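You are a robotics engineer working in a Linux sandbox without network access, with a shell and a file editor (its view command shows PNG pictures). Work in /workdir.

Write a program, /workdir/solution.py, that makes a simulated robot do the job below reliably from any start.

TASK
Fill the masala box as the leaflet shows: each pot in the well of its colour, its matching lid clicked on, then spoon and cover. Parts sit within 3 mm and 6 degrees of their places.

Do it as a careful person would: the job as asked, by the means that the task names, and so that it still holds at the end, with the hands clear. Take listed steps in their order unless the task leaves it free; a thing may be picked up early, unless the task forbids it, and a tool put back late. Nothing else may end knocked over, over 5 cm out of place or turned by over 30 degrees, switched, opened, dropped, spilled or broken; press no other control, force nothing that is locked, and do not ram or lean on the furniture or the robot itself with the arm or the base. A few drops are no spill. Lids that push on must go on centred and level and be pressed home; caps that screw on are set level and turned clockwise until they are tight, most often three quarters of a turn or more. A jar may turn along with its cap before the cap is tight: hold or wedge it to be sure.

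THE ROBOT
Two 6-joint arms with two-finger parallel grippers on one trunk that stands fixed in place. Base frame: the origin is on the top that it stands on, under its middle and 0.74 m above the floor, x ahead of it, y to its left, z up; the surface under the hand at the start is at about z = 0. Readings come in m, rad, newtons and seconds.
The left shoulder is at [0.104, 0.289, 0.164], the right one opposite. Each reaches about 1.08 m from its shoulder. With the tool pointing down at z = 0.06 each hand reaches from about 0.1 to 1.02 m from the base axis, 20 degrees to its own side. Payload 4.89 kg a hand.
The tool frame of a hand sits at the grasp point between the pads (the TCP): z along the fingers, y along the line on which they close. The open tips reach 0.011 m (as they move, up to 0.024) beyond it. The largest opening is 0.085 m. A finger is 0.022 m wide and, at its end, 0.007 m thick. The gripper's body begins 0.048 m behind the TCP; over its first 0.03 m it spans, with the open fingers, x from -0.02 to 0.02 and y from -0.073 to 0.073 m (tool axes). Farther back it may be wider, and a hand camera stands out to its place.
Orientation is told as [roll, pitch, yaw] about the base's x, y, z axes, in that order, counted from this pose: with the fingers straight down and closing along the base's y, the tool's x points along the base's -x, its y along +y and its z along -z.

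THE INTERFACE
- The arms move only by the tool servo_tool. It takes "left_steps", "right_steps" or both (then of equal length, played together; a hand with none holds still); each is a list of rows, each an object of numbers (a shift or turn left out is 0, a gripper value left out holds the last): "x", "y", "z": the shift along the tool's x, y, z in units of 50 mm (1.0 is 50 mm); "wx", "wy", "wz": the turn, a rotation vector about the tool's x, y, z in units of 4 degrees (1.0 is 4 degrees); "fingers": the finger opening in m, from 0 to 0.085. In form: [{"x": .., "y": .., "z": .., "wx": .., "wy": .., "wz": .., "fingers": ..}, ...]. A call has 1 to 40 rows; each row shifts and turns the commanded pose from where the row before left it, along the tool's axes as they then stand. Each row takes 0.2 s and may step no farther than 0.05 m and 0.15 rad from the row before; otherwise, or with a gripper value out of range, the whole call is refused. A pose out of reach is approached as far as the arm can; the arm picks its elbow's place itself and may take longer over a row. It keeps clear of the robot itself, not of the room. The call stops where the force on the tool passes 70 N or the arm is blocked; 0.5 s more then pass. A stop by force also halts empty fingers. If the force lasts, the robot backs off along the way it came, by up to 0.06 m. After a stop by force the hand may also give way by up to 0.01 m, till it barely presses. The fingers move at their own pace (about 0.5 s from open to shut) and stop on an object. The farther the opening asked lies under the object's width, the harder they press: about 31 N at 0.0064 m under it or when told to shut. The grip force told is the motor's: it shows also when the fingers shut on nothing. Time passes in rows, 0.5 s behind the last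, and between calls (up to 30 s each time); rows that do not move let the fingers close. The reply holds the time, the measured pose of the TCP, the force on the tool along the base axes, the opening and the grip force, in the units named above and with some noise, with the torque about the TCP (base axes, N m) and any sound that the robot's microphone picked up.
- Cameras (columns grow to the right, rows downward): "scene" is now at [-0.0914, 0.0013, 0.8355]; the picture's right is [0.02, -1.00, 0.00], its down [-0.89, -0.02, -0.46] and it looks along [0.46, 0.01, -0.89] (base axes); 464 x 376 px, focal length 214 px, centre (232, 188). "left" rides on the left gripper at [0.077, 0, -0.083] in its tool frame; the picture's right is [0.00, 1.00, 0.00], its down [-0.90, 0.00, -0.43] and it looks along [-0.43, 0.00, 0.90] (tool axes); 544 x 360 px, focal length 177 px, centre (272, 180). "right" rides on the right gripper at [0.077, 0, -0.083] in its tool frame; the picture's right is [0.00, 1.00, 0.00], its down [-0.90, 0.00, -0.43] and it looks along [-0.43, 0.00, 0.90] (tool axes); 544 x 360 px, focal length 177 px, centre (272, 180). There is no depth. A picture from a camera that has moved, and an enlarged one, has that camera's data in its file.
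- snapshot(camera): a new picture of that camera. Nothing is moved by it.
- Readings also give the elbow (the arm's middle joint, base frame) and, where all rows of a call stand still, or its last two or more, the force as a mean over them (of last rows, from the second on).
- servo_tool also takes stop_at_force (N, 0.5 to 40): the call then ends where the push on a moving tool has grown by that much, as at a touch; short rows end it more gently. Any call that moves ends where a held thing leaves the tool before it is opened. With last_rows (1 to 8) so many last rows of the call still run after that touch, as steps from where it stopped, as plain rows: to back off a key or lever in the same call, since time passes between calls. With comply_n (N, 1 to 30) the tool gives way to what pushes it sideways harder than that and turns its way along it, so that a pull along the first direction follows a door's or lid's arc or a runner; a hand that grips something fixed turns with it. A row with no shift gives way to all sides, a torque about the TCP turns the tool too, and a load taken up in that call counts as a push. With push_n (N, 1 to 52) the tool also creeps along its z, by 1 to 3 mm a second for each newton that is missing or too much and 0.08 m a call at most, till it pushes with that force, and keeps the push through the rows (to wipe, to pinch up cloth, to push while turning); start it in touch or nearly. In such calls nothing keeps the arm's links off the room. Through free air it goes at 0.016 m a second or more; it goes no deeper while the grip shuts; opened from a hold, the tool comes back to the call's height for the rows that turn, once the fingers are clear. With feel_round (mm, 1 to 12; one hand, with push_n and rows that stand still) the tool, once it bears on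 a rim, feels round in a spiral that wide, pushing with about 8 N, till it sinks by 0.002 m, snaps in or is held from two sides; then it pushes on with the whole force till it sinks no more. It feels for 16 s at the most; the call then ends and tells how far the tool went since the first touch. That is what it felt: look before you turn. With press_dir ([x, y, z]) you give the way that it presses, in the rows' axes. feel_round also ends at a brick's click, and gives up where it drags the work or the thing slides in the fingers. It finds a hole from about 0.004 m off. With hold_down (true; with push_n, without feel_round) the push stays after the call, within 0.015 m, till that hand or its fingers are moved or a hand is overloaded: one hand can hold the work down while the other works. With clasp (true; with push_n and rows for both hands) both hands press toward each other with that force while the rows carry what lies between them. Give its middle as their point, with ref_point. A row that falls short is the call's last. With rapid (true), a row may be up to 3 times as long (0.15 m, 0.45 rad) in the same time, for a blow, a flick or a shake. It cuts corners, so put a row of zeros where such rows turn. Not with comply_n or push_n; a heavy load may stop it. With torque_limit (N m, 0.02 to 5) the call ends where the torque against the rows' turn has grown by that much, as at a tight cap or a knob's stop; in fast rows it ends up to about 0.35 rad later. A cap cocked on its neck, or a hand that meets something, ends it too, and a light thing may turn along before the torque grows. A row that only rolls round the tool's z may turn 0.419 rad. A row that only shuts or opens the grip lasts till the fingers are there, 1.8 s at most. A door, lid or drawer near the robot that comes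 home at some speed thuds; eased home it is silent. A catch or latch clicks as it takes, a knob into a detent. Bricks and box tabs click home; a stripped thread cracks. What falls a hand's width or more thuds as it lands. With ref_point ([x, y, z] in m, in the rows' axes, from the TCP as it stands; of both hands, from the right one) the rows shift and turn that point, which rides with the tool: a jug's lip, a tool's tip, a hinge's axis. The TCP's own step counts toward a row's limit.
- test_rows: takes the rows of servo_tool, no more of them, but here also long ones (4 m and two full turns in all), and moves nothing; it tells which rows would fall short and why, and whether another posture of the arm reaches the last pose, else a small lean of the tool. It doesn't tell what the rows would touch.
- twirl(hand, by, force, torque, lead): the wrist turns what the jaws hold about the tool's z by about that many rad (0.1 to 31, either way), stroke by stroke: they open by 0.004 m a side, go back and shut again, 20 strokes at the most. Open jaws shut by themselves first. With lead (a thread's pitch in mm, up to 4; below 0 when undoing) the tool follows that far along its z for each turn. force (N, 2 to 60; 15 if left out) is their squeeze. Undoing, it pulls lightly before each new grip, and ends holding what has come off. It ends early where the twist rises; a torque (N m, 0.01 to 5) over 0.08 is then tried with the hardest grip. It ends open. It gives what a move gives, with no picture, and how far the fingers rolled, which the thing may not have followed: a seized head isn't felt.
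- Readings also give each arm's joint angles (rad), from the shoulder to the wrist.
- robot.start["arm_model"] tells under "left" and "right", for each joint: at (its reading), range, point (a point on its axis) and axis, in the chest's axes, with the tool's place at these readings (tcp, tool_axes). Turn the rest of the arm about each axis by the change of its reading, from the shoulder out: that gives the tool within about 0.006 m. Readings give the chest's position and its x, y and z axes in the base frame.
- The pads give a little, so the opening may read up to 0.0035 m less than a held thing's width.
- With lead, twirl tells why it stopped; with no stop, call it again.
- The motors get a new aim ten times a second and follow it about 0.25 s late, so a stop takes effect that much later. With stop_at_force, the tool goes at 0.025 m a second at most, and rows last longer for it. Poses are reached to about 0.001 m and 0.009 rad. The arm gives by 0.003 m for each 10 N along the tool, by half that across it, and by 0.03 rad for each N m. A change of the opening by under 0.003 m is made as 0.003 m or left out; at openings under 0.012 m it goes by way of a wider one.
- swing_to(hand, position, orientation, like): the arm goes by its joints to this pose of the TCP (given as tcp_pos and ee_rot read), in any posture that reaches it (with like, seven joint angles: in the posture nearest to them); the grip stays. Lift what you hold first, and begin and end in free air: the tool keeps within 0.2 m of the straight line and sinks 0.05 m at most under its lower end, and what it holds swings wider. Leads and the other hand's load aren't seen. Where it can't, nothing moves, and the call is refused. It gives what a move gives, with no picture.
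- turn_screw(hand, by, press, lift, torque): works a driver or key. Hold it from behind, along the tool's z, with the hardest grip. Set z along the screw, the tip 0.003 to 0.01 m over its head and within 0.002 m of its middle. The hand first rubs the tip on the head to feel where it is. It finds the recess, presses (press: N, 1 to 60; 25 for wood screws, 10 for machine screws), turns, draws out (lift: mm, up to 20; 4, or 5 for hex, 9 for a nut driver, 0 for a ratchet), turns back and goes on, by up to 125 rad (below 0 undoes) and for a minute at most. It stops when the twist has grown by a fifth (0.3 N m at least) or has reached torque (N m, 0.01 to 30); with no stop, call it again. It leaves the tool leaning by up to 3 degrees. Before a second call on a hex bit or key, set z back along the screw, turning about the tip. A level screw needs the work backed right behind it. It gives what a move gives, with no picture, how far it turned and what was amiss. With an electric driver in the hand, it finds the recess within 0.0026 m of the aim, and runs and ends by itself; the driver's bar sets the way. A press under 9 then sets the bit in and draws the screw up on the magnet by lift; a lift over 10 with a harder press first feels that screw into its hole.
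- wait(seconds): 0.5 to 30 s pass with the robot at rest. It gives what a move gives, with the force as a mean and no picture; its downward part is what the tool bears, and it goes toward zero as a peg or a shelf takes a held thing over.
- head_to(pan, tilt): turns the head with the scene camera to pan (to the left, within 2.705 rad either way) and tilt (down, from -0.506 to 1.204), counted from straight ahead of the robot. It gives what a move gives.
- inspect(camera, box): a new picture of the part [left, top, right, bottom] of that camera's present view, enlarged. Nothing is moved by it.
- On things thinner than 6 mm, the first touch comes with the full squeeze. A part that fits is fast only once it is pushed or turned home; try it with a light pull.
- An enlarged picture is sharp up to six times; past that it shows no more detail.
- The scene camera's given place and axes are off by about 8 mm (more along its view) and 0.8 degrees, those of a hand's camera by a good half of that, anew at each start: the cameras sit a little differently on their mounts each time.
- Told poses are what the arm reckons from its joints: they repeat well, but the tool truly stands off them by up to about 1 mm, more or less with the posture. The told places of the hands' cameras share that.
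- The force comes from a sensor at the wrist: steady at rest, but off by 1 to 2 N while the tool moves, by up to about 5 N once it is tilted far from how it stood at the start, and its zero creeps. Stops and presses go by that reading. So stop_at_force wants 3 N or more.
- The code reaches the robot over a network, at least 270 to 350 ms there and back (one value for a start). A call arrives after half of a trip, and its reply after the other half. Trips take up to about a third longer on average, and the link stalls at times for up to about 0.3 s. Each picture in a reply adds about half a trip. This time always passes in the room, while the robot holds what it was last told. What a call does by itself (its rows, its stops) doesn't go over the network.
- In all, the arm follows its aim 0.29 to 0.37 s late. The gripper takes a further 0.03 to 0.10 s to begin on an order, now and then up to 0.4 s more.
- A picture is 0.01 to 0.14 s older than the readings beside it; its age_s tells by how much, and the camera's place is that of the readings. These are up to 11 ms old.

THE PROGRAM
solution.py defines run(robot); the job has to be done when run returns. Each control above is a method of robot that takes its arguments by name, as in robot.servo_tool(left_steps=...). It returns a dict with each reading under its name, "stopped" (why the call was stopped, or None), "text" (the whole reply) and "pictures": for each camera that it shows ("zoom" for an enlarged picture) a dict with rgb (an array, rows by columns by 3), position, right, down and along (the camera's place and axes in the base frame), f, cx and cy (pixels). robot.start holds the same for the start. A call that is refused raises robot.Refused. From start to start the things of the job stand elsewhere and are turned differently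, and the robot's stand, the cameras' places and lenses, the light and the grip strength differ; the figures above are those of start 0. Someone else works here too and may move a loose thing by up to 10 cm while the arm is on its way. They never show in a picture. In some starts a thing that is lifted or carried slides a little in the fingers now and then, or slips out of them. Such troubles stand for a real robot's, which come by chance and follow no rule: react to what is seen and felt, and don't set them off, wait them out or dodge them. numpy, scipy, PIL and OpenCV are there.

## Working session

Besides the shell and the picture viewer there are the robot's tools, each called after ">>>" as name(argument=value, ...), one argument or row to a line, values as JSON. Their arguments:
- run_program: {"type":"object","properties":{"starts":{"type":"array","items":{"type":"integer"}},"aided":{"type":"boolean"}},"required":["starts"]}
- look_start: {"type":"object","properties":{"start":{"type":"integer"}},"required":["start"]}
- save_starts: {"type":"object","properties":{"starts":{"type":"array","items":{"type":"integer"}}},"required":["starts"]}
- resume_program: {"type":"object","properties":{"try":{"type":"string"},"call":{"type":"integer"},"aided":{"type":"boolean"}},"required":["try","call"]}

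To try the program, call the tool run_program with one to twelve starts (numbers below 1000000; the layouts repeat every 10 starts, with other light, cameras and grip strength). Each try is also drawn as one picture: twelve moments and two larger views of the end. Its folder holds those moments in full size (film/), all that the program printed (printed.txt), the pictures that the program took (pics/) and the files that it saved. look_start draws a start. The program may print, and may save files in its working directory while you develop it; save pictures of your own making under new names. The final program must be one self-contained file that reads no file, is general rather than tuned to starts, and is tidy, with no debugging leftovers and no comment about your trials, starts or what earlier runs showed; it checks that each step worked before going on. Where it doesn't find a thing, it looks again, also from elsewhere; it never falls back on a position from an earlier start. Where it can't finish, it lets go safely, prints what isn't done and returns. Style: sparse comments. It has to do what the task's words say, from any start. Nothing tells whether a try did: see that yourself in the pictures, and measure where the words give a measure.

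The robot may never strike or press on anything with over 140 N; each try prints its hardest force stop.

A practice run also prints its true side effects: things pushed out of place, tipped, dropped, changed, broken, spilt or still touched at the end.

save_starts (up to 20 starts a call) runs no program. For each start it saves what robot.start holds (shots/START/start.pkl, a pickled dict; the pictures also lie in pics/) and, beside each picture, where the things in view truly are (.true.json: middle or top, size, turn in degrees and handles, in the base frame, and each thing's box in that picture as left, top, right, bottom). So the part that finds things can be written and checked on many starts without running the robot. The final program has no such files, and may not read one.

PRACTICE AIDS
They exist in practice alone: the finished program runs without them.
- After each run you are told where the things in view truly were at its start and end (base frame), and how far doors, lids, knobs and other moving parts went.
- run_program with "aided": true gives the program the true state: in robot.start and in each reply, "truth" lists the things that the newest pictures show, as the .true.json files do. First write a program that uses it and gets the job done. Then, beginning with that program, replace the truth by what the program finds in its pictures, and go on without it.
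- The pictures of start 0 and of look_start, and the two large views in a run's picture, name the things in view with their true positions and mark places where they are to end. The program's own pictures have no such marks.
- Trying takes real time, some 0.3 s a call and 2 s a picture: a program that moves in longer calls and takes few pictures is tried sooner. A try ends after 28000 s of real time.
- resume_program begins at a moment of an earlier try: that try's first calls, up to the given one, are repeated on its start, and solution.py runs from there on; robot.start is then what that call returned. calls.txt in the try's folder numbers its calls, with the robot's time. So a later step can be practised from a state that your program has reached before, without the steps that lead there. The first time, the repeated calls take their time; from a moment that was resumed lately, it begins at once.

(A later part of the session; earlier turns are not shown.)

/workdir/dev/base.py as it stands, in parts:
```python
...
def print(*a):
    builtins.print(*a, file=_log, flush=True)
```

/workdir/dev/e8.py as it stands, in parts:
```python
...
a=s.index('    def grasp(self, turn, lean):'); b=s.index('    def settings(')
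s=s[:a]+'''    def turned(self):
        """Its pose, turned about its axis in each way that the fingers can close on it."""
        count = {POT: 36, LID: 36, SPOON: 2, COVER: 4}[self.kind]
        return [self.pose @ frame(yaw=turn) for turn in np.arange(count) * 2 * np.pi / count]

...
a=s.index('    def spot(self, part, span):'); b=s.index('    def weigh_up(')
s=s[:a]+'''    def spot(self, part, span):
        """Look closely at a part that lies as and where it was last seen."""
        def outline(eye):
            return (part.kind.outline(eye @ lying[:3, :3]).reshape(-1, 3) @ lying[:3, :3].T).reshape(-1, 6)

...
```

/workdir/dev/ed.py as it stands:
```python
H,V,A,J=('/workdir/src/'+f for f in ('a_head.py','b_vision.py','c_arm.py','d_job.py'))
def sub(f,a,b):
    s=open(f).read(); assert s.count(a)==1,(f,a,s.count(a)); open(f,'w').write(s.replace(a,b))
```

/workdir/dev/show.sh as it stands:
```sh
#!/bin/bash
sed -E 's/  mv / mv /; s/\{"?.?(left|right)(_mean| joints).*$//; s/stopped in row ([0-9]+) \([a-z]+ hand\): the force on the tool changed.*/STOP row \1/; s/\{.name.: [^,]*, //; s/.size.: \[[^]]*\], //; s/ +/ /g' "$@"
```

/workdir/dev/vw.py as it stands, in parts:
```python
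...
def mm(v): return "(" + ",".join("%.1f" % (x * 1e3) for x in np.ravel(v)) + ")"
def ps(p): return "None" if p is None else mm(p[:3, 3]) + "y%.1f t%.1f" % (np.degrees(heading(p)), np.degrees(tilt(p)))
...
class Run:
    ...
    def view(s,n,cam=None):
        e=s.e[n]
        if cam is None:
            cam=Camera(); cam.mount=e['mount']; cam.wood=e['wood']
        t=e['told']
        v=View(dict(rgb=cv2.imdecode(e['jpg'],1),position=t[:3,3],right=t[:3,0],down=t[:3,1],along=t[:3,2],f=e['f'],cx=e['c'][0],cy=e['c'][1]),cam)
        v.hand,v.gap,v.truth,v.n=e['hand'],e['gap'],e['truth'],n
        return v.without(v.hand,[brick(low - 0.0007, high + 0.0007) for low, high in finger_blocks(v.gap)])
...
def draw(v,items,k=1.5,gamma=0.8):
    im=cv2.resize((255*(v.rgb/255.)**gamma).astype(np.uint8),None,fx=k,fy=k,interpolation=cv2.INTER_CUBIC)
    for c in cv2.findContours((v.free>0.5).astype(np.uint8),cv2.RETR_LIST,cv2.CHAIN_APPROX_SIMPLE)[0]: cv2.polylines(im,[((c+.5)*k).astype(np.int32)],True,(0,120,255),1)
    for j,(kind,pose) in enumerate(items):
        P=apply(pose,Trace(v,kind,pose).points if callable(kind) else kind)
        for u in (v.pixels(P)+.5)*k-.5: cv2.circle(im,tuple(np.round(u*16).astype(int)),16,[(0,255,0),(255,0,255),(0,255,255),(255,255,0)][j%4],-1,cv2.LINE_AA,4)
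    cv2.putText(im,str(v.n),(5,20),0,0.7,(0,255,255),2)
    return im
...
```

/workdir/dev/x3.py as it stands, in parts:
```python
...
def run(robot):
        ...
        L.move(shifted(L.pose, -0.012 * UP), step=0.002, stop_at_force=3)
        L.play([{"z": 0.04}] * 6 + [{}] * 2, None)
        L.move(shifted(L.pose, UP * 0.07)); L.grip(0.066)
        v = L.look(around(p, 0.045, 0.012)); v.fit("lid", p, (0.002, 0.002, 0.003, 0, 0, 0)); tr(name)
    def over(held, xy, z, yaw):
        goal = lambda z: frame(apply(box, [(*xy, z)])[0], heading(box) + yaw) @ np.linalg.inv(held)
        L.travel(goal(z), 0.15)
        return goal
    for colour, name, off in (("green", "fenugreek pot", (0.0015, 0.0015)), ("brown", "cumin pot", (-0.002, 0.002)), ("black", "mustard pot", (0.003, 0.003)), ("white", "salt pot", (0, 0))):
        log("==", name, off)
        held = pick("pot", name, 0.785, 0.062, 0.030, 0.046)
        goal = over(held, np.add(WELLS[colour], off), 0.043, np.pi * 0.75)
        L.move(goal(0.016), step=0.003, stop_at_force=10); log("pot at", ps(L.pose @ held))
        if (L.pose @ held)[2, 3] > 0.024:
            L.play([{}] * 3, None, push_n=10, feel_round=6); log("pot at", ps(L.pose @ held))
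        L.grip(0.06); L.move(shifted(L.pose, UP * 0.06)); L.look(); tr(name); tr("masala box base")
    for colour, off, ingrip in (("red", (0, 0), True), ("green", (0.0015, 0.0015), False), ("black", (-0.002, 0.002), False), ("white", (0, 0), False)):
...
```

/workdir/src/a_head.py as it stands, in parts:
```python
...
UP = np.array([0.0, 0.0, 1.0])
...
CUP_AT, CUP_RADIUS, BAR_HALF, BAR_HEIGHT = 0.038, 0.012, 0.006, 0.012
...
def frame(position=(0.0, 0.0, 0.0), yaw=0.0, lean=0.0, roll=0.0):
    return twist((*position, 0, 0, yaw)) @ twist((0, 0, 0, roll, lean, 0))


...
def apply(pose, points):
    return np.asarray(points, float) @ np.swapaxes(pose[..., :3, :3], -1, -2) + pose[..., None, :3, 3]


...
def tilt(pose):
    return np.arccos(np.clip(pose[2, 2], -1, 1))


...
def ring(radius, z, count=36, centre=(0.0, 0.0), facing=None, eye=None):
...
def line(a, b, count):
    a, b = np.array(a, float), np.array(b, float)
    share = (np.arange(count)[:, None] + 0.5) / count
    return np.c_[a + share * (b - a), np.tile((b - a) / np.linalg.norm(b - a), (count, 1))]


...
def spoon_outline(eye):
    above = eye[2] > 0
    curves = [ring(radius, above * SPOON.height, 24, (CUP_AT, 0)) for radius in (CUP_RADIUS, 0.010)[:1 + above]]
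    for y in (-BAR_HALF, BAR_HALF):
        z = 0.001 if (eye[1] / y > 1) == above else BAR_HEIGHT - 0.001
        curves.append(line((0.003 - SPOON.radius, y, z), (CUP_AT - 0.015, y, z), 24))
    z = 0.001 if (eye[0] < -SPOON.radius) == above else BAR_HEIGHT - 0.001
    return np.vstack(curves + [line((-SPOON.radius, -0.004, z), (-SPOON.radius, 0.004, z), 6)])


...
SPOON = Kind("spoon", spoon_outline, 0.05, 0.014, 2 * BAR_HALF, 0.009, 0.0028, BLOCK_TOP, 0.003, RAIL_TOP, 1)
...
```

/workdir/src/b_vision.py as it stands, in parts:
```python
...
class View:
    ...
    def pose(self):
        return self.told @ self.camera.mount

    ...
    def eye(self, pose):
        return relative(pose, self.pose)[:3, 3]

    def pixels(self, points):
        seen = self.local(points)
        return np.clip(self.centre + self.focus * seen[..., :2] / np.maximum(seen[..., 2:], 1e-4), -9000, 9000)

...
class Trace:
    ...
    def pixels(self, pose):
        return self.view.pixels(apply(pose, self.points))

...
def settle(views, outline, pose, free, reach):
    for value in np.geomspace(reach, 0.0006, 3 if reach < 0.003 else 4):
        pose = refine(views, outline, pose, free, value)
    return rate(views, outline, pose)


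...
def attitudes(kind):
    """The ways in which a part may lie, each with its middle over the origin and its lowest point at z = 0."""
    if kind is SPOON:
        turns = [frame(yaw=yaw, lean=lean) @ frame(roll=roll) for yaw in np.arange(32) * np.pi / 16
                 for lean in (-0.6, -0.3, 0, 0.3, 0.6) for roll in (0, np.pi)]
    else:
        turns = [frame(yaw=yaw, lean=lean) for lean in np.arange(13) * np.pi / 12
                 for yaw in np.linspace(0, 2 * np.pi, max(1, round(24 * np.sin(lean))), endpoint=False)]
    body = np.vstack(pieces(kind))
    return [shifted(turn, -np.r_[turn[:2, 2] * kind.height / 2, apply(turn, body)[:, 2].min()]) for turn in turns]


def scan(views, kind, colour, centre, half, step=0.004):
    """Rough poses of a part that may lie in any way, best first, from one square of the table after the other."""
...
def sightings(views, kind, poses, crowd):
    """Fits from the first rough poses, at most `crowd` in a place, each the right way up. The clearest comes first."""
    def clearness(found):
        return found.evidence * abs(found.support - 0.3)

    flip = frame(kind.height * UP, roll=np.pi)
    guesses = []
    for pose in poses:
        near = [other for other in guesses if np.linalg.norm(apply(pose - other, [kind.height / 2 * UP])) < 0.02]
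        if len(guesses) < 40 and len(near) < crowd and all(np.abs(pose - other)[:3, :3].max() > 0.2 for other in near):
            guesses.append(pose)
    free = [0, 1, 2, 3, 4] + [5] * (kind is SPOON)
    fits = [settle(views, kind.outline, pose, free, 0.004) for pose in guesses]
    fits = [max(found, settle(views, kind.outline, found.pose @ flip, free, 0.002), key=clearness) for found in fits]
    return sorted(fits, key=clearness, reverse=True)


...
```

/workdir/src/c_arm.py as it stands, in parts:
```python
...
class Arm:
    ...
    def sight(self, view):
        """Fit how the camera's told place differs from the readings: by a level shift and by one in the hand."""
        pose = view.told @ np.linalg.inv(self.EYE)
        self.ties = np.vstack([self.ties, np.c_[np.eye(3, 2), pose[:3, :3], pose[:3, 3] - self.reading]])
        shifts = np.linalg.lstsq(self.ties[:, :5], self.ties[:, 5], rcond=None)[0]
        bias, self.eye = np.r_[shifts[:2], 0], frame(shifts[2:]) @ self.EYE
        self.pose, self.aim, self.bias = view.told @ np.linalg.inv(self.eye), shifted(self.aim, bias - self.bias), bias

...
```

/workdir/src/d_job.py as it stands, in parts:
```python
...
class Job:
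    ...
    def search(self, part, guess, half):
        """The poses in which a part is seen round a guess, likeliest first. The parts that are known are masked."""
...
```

View /workdir/v/a.png

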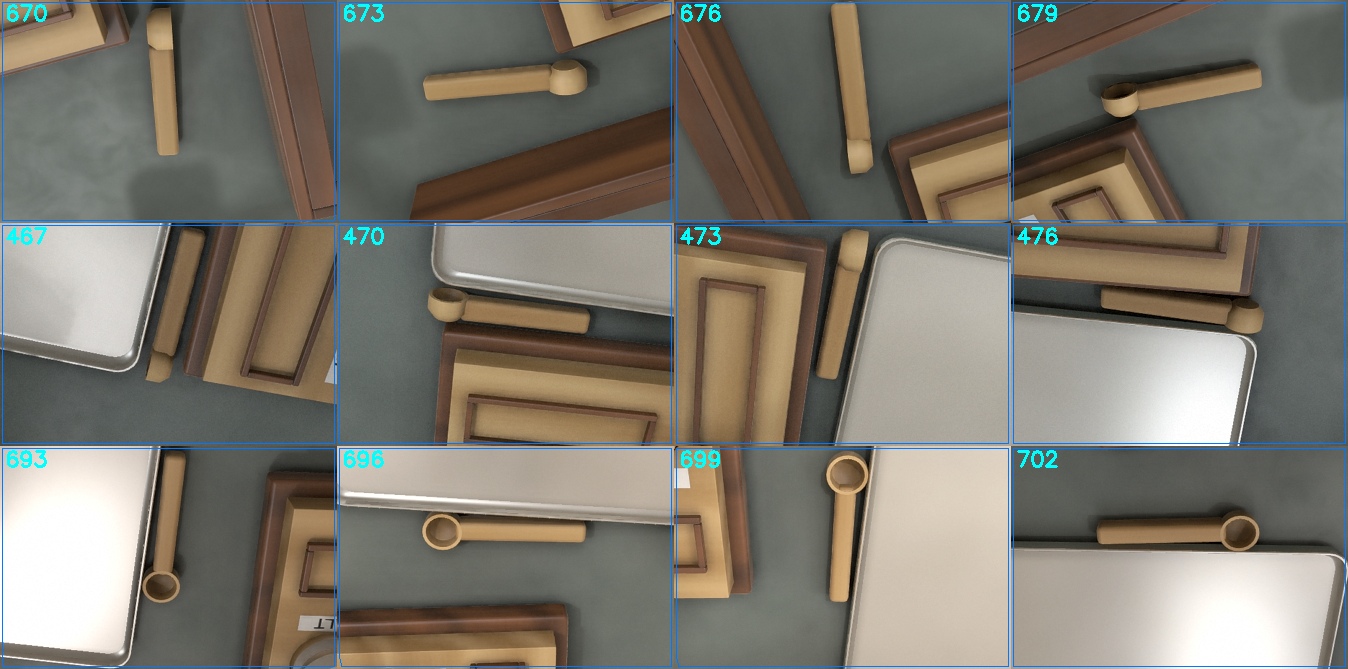

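```bash
cd /workdir/dev; python3 - <<'E'
from ed import *
sub(H,'''    above = eye[2] > 0
    curves = [ring(radius, above * SPOON.height, 24, (CUP_AT, 0)) for radius in (CUP_RADIUS, 0.010)[:1 + above]]
''','''    above, sight = eye[2] > BAR_HALF, eye - (CUP_AT, 0, BAR_HALF)
    slanting = abs(sight[2]) < 0.8 * np.hypot(*sight[:2])
    if above:
        rings = [(CUP_RADIUS, SPOON.height, None), (0.01, SPOON.height, None)] + [(0.008, 0, 1)] * int(slanting)
    else:
        rings = [(CUP_RADIUS, SPOON.height, 1), (0.008, 0, None)] + [(CUP_RADIUS, 0.006, -1)] * int(not slanting)
    curves = [ring(radius, z, 24, (CUP_AT, 0), facing, eye) for radius, z, facing in rings]
''')
sub(V,'''    flip = frame(kind.height * UP, roll=np.pi)
    guesses = []
''','''    middle, rolls = frame(kind.height / 2 * UP), (2, 1, 3) if kind is SPOON else (2,)
    flips = [middle @ frame(roll=quarters * np.pi / 2) @ np.linalg.inv(middle) for quarters in rolls]
    guesses = []
''')
sub(V,'''    fits = [max(found, settle(views, kind.outline, found.pose @ flip, free, 0.002), key=clearness) for found in fits]
''','''    fits = [max(found, *(settle(views, kind.outline, found.pose @ flip, free, 0.002) for flip in flips), key=clearness)
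            for found in fits]
''')
E
cat > m7.py <<'E'
from vw import *
import re,os
cases=[]
for d in sorted(glob.glob('/workdir/runs/0[23][0289]_*')):
    if not os.path.exists(d+'/dev.txt'): continue
    for l in open(d+'/dev.txt'):
        m=re.search(r'SEARCH \d+s spoon \(([-\d.]+),([-\d.]+)\) 0 views \[([\d, ]+)\].*true \(([-\d.,]+)\) f(-?\d+) y(-?\d+) t(\d+)',l)
        if m: cases.append((os.path.basename(d),eval(m[3]),(float(m[1]),float(m[2])),np.array(eval(m[4])),int(m[6]),int(m[7])))
runs={}
for name,ns,c,T,yaw,tl in cases[int(sys.argv[1])::2]:
    if np.hypot(*(T[:2]-c))>30: continue
    if name not in runs: runs={name:Run(name)}
    V=[runs[name].view(n) for n in ns]; t=time.time()
    fits=sightings(V,SPOON,scan(V,SPOON,'',np.array(c)/1e3,0),20); f=fits[0]
    other=[g for g in fits if g.pose[:3,2]@f.pose[:3,2]<0.7][:1]
    print(name[1:3],name[9:],ns[0],'true t%d'%tl,'got t%.0f'%np.degrees(tilt(f.pose)),'err',mm(apply(f.pose,[SPOON.height/2*UP])-T/1e3),'q%.2f e%.0f'%(f.support,f.evidence),*['next t%.0f e%.0f'%(np.degrees(tilt(g.pose)),g.evidence) for g in other],'%.0fs'%(time.time()-t),'BAD' if abs(np.degrees(tilt(f.pose))-tl)>20 else '',flush=True)
E
(python3 m7.py 0 > /tmp/a0.txt & python3 m7.py 1 > /tmp/a1.txt; wait); sort /tmp/a0.txt /tmp/a1.txt
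```

```text
22 14 449 true t0 got t1 err (-1.7,0.7,0.7) q0.75 e185 next t90 e64 11s 
22 16 470 true t0 got t1 err (1.2,-0.4,0.5) q0.74 e179 next t90 e72 10s 
22 18 466 true t0 got t1 err (-1.0,-0.4,1.1) q0.74 e180 next t87 e59 10s 
22 5 483 true t0 got t1 err (-0.1,0.9,0.1) q0.75 e183 next t89 e66 10s 
22 7 547 true t0 got t1 err (1.5,0.7,1.1) q0.69 e152 next t180 e42 10s 
29 200 383 true t12 got t11 err (0.2,-0.1,0.8) q0.64 e138 next t173 e50 10s 
29 201 372 true t90 got t169 err (0.9,1.4,0.2) q0.53 e94 next t11 e87 10s BAD
29 201 438 true t90 got t94 err (0.6,0.3,1.3) q0.52 e90 next t97 e67 10s 
29 201 496 true t0 got t6 err (0.2,-0.2,0.6) q0.68 e157 next t108 e69 10s 
29 201 567 true t180 got t179 err (1.1,0.6,-0.5) q0.59 e116 next t96 e47 11s 
29 201 635 true t180 got t179 err (1.1,0.4,-0.4) q0.57 e109 next t17 e46 10s 
29 201 697 true t180 got t179 err (0.4,0.3,-0.4) q0.57 e112 next t90 e43 12s 
29 201 759 true t180 got t178 err (1.1,0.3,-0.4) q0.58 e113 next t90 e44 11s 
29 204 412 true t29 got t30 err (-0.5,-1.2,0.7) q0.63 e140 next t95 e42 11s 
29 204 457 true t180 got t179 err (-0.6,-1.1,-0.2) q0.71 e167 next t85 e75 11s 
29 204 527 true t39 got t39 err (-0.5,-1.3,0.5) q0.64 e148 next t142 e63 12s 
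29 206 399 true t0 got t1 err (-0.3,1.2,0.7) q0.79 e199 next t169 e71 11s 
29 206 455 true t0 got t1 err (-0.6,0.6,0.7) q0.73 e175 next t85 e46 11s 
30 200 365 true t34 got t35 err (0.8,-0.2,0.6) q0.73 e180 next t88 e42 11s 
30 200 409 true t90 got t90 err (0.1,1.0,5.3) q0.54 e98 next t96 e50 11s 
30 200 467 true t90 got t167 err (-0.2,0.9,1.4) q0.57 e109 next t107 e93 11s BAD
30 200 533 true t90 got t3 err (-0.3,1.3,-1.3) q0.53 e91 next t72 e92 12s BAD
30 201 388 true t40 got t40 err (1.1,-0.2,1.0) q0.72 e175 next t141 e61 11s 
30 201 432 true t90 got t92 err (1.0,0.5,1.3) q0.61 e124 next t166 e70 11s 
30 201 481 true t90 got t92 err (1.0,0.6,0.8) q0.61 e126 next t166 e104 12s 
30 201 529 true t90 got t91 err (-0.1,-0.2,3.0) q0.62 e130 next t167 e98 12s 
30 201 577 true t90 got t92 err (1.3,0.3,0.8) q0.61 e127 next t13 e95 11s 
30 201 648 true t90 got t90 err (1.0,0.8,8.4) q0.55 e100 next t101 e28 10s 
30 201 693 true t0 got t1 err (1.2,-0.2,0.9) q0.81 e207 next t171 e93 12s 
30 204 401 true t31 got t32 err (-1.0,-0.7,0.6) q0.64 e141 next t149 e52 10s 
30 204 457 true t0 got t1 err (-0.4,-0.6,1.1) q0.71 e166 next t161 e40 10s 
30 204 514 true t36 got t37 err (-0.7,-0.7,0.9) q0.67 e154 next t89 e74 10s 
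30 204 570 true t35 got t35 err (-0.7,-0.7,1.2) q0.66 e151 next t146 e72 10s 
30 204 626 true t0 got t1 err (-0.6,-1.0,0.7) q0.69 e160 next t96 e21 10s 
30 204 670 true t90 got t95 err (-0.1,-0.7,2.7) q0.57 e103 next t13 e95 10s 
30 204 719 true t90 got t95 err (-0.7,-0.1,2.8) q0.58 e106 next t12 e98 10s 
30 204 769 true t90 got t88 err (-0.5,-0.6,1.0) q0.60 e119 next t14 e97 10s 
30 204 817 true t90 got t88 err (-0.2,-0.8,5.0) q0.59 e117 next t12 e93 10s 
30 204 865 true t90 got t88 err (-0.2,-0.9,4.8) q0.57 e110 next t167 e94 10s 
30 206 383 true t90 got t164 err (-0.1,1.0,1.4) q0.52 e90 next t91 e69 10s BAD
30 206 454 true t90 got t91 err (-0.1,1.5,3.9) q0.56 e103 next t95 e55 10s 
30 206 524 true t180 got t179 err (-0.5,1.2,-0.6) q0.58 e113 next t15 e30 10s 
30 206 583 true t0 got t6 err (0.5,-0.2,4.2) q0.69 e158 next t80 e69 10s 
30 206 627 true t180 got t179 err (0.2,0.8,-0.5) q0.71 e167 next t12 e63 10s 
30 206 692 true t180 got t179 err (-0.5,1.4,-0.5) q0.71 e168 next t1 e55 10s 
30 206 762 true t43 got t44 err (-0.8,1.3,0.9) q0.69 e166 next t140 e45 10s 
30 206 818 true t157 got t158 err (-0.1,0.5,-0.9) q0.64 e134 next t20 e67 11s 
```

```bash
cd /workdir/dev; cat > m8.py <<'E'
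from vw import *
ims=[]
for name,n0,c in (('030_start204',817,(192,-41)),('030_start206',383,(348,-50))):
    r=Run(name); V=[r.view(n0+3*k) for k in range(4)]
    fits=sightings(V,SPOON,scan(V,SPOON,'',np.array(c)/1e3,0),20)
    f=[f for f in fits if abs(tilt(f.pose)-1.57)<0.5][0]; print(ps(f.pose),f.pose[:3,:3],f.support)
    for v in V:
        im=draw(v,[(spoon_outline,f.pose)],3); u=((v.pixels(apply(f.pose,[(0.01,0,0.007)]))[0]+.5)*3).astype(int)
        ims.append(np.pad(im,((300,300),(300,300),(0,0)))[u[1]+300-260:u[1]+300+260,u[0]+300-260:u[0]+300+260])
cv2.imwrite('/workdir/v/a.png',cv2.resize(np.vstack([np.hstack(ims[:4]),np.hstack(ims[4:])]),None,fx=.7,fy=.7,interpolation=cv2.INTER_AREA)[...,::-1])
E
python3 m8.py
```

```text
(196.4,-32.3,13.7)y-23.6 t88.5 [[ 0.93  0.05 -0.36]
 [-0.36  0.01 -0.93]
 [-0.04  1.    0.03]] 0.590695913269331
(340.5,-55.2,13.8)y-67.2 t91.4 [[ 0.14 -0.06  0.99]
 [-0.96  0.24  0.15]
 [-0.24 -0.97 -0.02]] 0.46828479517916916
```

View /workdir/v/a.png

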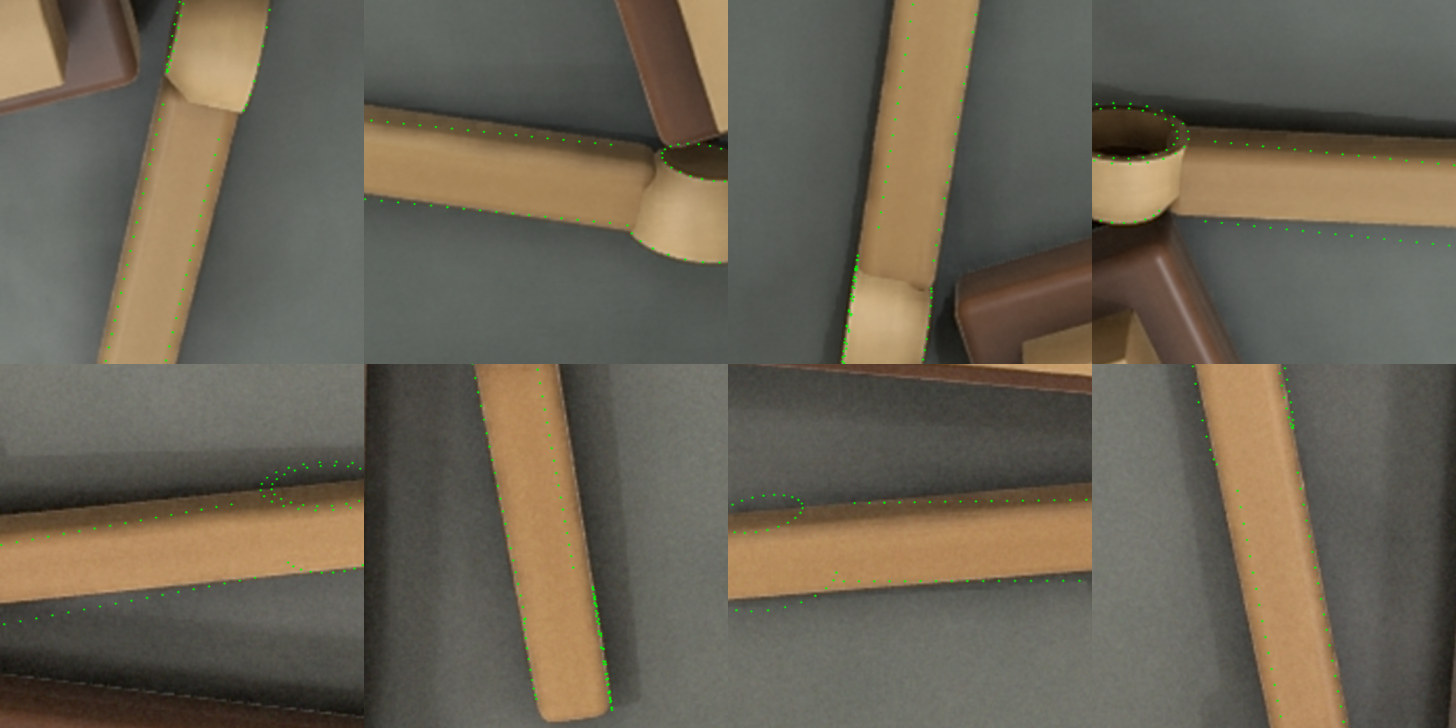

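```bash
cd /workdir/dev; python3 - <<'E'
from ed import *
sub(H,'''    for y in (-BAR_HALF, BAR_HALF):
        z = 0.001 if (eye[1] / y > 1) == above else BAR_HEIGHT - 0.001
        curves.append(line((0.003 - SPOON.radius, y, z), (CUP_AT - 0.015, y, z), 24))
''','''    section = ring(0.0077, 0, 32)[:, :2].clip(-BAR_HALF, BAR_HALF) + (0, BAR_HALF)
    bearings = np.angle(((eye[1:] - section) @ (1, 1j)) / (sight[1:] @ (1, 1j)))
    curves += [line((0.003 - SPOON.radius, y, z), (CUP_AT - 0.015, y, z), 24)
               for y, z in section[[bearings.argmin(), bearings.argmax()]]]
''')
E
(python3 m7.py 0 > /tmp/a0.txt & python3 m7.py 1 > /tmp/a1.txt; wait); sort /tmp/a0.txt /tmp/a1.txt | grep -E "true t90|BAD"; sort /tmp/a0.txt /tmp/a1.txt | grep -v "true t90" | awk '{print $10}' | tr '\n' ' '
```

```text
29 201 372 true t90 got t165 err (1.3,1.3,1.1) q0.53 e96 next t13 e81 11s BAD
29 201 438 true t90 got t89 err (-0.2,-0.4,1.7) q0.57 e110 next t99 e69 11s 
30 200 409 true t90 got t90 err (0.2,0.6,1.4) q0.57 e107 next t96 e48 10s 
30 200 467 true t90 got t166 err (-0.2,1.1,1.9) q0.57 e111 next t86 e104 11s BAD
30 200 533 true t90 got t91 err (0.2,0.4,0.6) q0.55 e102 next t168 e99 10s 
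30 201 432 true t90 got t166 err (0.4,2.1,2.3) q0.55 e102 next t107 e89 11s BAD
30 201 481 true t90 got t91 err (1.3,0.3,3.1) q0.56 e105 next t166 e101 10s 
30 201 529 true t90 got t91 err (0.2,0.3,1.9) q0.60 e122 next t166 e97 11s 
30 201 577 true t90 got t90 err (1.7,0.4,4.4) q0.55 e102 next t166 e101 11s 
30 201 648 true t90 got t90 err (1.8,0.4,6.6) q0.60 e120 next t90 e63 11s 
30 204 670 true t90 got t91 err (-0.1,-1.2,1.0) q0.66 e144 next t15 e90 12s 
30 204 719 true t90 got t91 err (-0.9,-0.7,1.2) q0.64 e126 next t15 e93 12s 
30 204 769 true t90 got t88 err (-0.6,-0.6,1.0) q0.64 e135 next t17 e93 13s 
30 204 817 true t90 got t92 err (-0.4,-0.8,4.6) q0.59 e110 next t15 e91 12s 
30 204 865 true t90 got t89 err (-0.4,-1.2,4.5) q0.60 e120 next t15 e88 12s 
30 206 383 true t90 got t162 err (-0.1,2.1,1.7) q0.52 e89 next t92 e86 12s BAD
30 206 454 true t90 got t92 err (0.0,1.8,3.4) q0.54 e96 next t96 e59 12s 
q0.75 q0.74 q0.75 q0.75 q0.70 q0.65 q0.73 q0.57 q0.56 q0.57 q0.57 q0.63 q0.71 q0.64 q0.79 q0.72 q0.72 q0.71 q0.80 q0.64 q0.71 q0.66 q0.66 q0.69 q0.58 q0.74 q0.71 q0.71 q0.69 q0.66 
```

```bash
cd /workdir/dev; python3 - <<'E'
from ed import *
sub(V,'''    middle, rolls = frame(kind.height / 2 * UP), (2, 1, 3) if kind is SPOON else (2,)
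    flips = [middle @ frame(roll=quarters * np.pi / 2) @ np.linalg.inv(middle) for quarters in rolls]
''','''    flip = frame(kind.height * UP, roll=np.pi)
''')
sub(V,'''    fits = [max(found, *(settle(views, kind.outline, found.pose @ flip, free, 0.002) for flip in flips), key=clearness)
            for found in fits]
''','''    fits = [max(found, settle(views, kind.outline, found.pose @ flip, free, 0.002), key=clearness) for found in fits]
''')
sub(V,'''        turns = [frame(yaw=yaw, lean=lean) @ frame(roll=roll) for yaw in np.arange(32) * np.pi / 16
                 for lean in (-0.6, -0.3, 0, 0.3, 0.6) for roll in (0, np.pi)]
''','''        ways = [*itertools.product((-0.6, -0.3, 0, 0.3, 0.6), (0, np.pi)), (-0.07, np.pi / 2), (-0.07, -np.pi / 2)]
        turns = [frame(yaw=yaw, lean=lean) @ frame(roll=roll) for yaw in np.arange(32) * np.pi / 16
                 for lean, roll in ways]
''')
E
sed -i 's/^    if np.hypot(\*(T\[:2\]-c))>30: continue/    if np.hypot(*(T[:2]-c))>30 or (len(sys.argv)>2 and tl!=90): continue/' m7.py
(python3 m7.py 0 s > /tmp/a0.txt & python3 m7.py 1 s > /tmp/a1.txt; wait); sort /tmp/a0.txt /tmp/a1.txt | cut -d' ' -f2,3,7-
```

```text
201 372 t90 err (1.6,0.7,2.3) q0.59 e116 next t165 e96 10s 
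201 438 t92 err (0.1,-0.1,0.9) q0.57 e108 next t165 e79 10s 
200 409 t90 err (0.4,0.4,1.0) q0.55 e102 next t9 e60 9s 
200 467 t91 err (0.4,0.4,1.2) q0.59 e116 next t166 e111 9s 
200 533 t91 err (0.3,0.3,1.2) q0.60 e122 next t168 e99 10s 
201 432 t91 err (0.8,-0.1,2.1) q0.63 e135 next t166 e102 10s 
201 481 t91 err (0.8,0.3,1.0) q0.63 e132 next t166 e101 9s 
201 529 t91 err (-0.1,-0.1,2.2) q0.63 e133 next t166 e97 10s 
201 577 t91 err (1.0,-0.3,1.8) q0.63 e135 next t166 e101 9s 
201 648 t90 err (1.3,-0.0,0.9) q0.59 e118 next t171 e48 9s 
204 670 t90 err (-0.1,-1.2,0.9) q0.66 e146 next t15 e90 10s 
204 719 t90 err (-0.8,-0.5,3.1) q0.63 e124 next t16 e97 9s 
204 769 t91 err (-0.5,-0.2,2.9) q0.64 e126 next t17 e93 10s 
204 817 t89 err (-0.3,-1.0,0.8) q0.63 e135 next t166 e97 9s 
204 865 t88 err (-0.2,-1.1,0.6) q0.61 e126 next t166 e96 9s 
206 383 t91 err (0.2,0.8,2.4) q0.60 e123 next t162 e89 8s 
206 454 t90 err (0.0,1.3,0.4) q0.57 e108 next t168 e69 8s 
```

```bash
cd /workdir/dev; python3 - <<'E'
from vw import *
r=Run('030_start206'); last=None
for n in sorted(r.e):
    t=r.e[n]['truth'].get('salt pot'); 
    if t and (last is None or np.abs(np.subtract(t['centre'],last)).max()>0.002): print(n,t['centre'],t['tilt']); last=t['centre']
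E
awk -F'[][ ]' '$2>=533 && $2<=541' ../runs/030_start206/dev.txt | dev/show.sh 2>/dev/null | cut -c1-150; awk -F'[][ ]' '$2>=827 && $2<=841' ../runs/030_start206/dev.txt | ./show.sh | cut -c1-150
```

```text
3 [0.388, 0.329, 0.027] 0
137 [0.241, 0.002, 0.106] 0
141 [0.205, 0.043, 0.059] 0
145 [0.206, 0.045, 0.043] 0
327 [0.207, 0.043, 0.043] 0
545 [0.202, 0.043, 0.051] 51
[827 1794s] SEARCH 8s spoon (233.9,-48.2) 0 views [818, 821, 824, 827] 4 (231.2,-70.2,67.8)t159 (232.7,-51.2,60.8)t157 true (233.0,-51.0,62.0) f36 y85
[828 1794s] chose 0s left (236.4,-50.9,82.9)y-96.5 t21.0 room (0.4) r (457.0) rel -180
[829 1808s] mv l 15 (249.7,-37.1,151.3) -0.17 -0.32 -1.66 F [-0.7, 0.5, 0.7] gap 0.0229 0.1 
[830 1808s] fit 830 (233.1,-68.2,77.2)y29.6 t0.0 q0.58 n78 moved (0.6,-0.1,2.9)
[831 1811s] mv l 1 stop_at_force=5 (240.1,-52.0,107.9) -0.17 -0.32 -1.66 F [-0.3, 0.9, 1.1] gap 0.0229 0.1 
[832 1814s] mv l 8 stop_at_force=4 (238.1,-51.9,90.6) -0.17 -0.32 -1.66 F [-0.3, 0.9, 2.2] gap 0.0229 0.1 STOP touch 
[832 1814s] SETBACK the fingers met something beside the spoon
[833 1816s] mv l 5 (250.9,-36.9,158.6) -0.18 -0.32 -1.65 F [-1.0, 0.6, 0.6] gap 0.0229 0.0 
[833 1816s] == attend spoon
[834 1816s] chose 0s left (237.1,-51.1,86.8)y-100.9 t34.4 room (-2.0) r (636.2) rel 128
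[835 1820s] mv l 11 (243.4,-80.8,149.2) -0.20 0.57 -1.82 F [0.3, -0.4, -1.0] gap 0.0229 0.0 
[836 1820s] fit 836 (233.6,-69.9,80.6)y29.3 t0.0 q0.62 n78 moved (0.5,-1.6,3.4)
[837 1823s] mv l 1 stop_at_force=5 (241.4,-54.5,111.8) -0.20 0.57 -1.83 F [0.2, -0.6, -0.1] gap 0.0229 0.1 
[838 1826s] mv l 8 stop_at_force=4 (237.7,-54.2,90.0) -0.20 0.57 -1.83 F [0.4, -0.5, -0.8] gap 0.0229 0.1 
[839 1826s] fit 839 (233.9,-68.9,80.7)y29.6 t0.0 q0.72 n48 moved (0.3,0.9,0.1)
[840 1828s] mv l 1 (237.8,-54.2,90.0) -0.20 0.57 -1.83 F [0.8, -0.6, -0.5] gap 0.0119 35.0 
[841 1830s] mv l 5 (244.0,-82.4,153.1) -0.20 0.57 -1.83 F [0.6, -0.4, -1.0] gap 0.0119 34.5 
[841 1830s] == hand_over spoon
```

```bash
cd /workdir/dev; awk -F'[][ ]' '$2>=533 && $2<=546' ../runs/030_start206/dev.txt | ./show.sh | cut -c1-150; python3 vw.py 3 0.8 030_start206 524 530 539 545 818 821
```

```text
[533 1122s] SEARCH 7s spoon (246.8,68.6) 0 views [524, 527, 530, 533] 2 (246.2,69.4,47.0)t170 (247.7,70.4,50.7)t163 true (247.0,68.0,45.0) f38 y72 t18
[534 1122s] chose 1s left (248.3,80.4,67.0)y-109.2 t19.3 room (3.2) r (326.6) rel -171
[535 1134s] mv l 11 (248.7,95.9,137.1) 0.08 -0.33 -1.92 F [-0.7, 0.2, 0.6] gap 0.0232 0.0 
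[536 1134s] fit 536 (247.3,74.9,57.0)y-62.0 t0.0 q0.57 n78 moved (1.2,4.2,3.1)
[537 1137s] mv l 1 stop_at_force=5 (248.2,83.8,92.4) 0.08 -0.33 -1.91 F [-0.7, 0.8, 0.7] gap 0.0232 0.0 
[538 1140s] mv l 8 stop_at_force=4 (250.2,83.6,69.6) 0.08 -0.33 -1.91 F [-0.8, 0.7, 0.4] gap 0.0232 0.1 
[539 1140s] fit 539 (246.1,71.9,53.7)y-62.0 t0.0 q0.41 n78 moved (-1.1,-3.0,-3.3)
[540 1142s] mv l 1 (250.2,83.6,69.8) 0.08 -0.33 -1.91 F [-0.5, 0.5, 1.0] gap 0.0119 35.1 
[541 1143s] mv l 5 (249.7,100.7,139.4) 0.08 -0.33 -1.91 F [-0.4, 0.3, 0.3] gap 0.0119 34.6 
[541 1143s] == hand_over spoon
[542 1147s] mv r 10 (420.8,-379.0,480.5) 0.00 0.00 0.00 F [1.0, 0.4, 0.7] gap 0.0229 0.1 
[543 1156s] mv l 40 (325.5,148.9,335.7) 0.02 1.24 0.56 F [-0.3, -0.3, 0.7] gap 0.0119 34.2 
[544 1158s] mv l 5 (380.7,108.3,350.2) 0.02 1.40 0.81 F [-0.4, -0.4, 0.8] gap 0.0119 34.8 
[545 1158s] fit 545 spoon (362.7,91.5,338.6)y45.1 t90.0 q0.39 n44 moved (-5.3,-5.7,0.1)
[545 1158s] fit 545 spoon (365.0,93.8,337.7)y45.0 t84.5 q0.41 n40 moved (-3.1,-3.4,-0.7)
[545 1158s] track 545 spoon (362.7,91.5,338.6)y45.1 t90.0 q0.39 moved (-5.3,-5.7,0.1)
[545 1158s] SLID spoon (0.1,-0.2,7.8,0.0,0.0,4.2) true (362.0,89.0,339.0) f288 y47 t81
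[546 1158s] chose 0s right (341.2,70.0,338.6)y45.1 t90.0 room (7.5) r (337.4) rel -0
```

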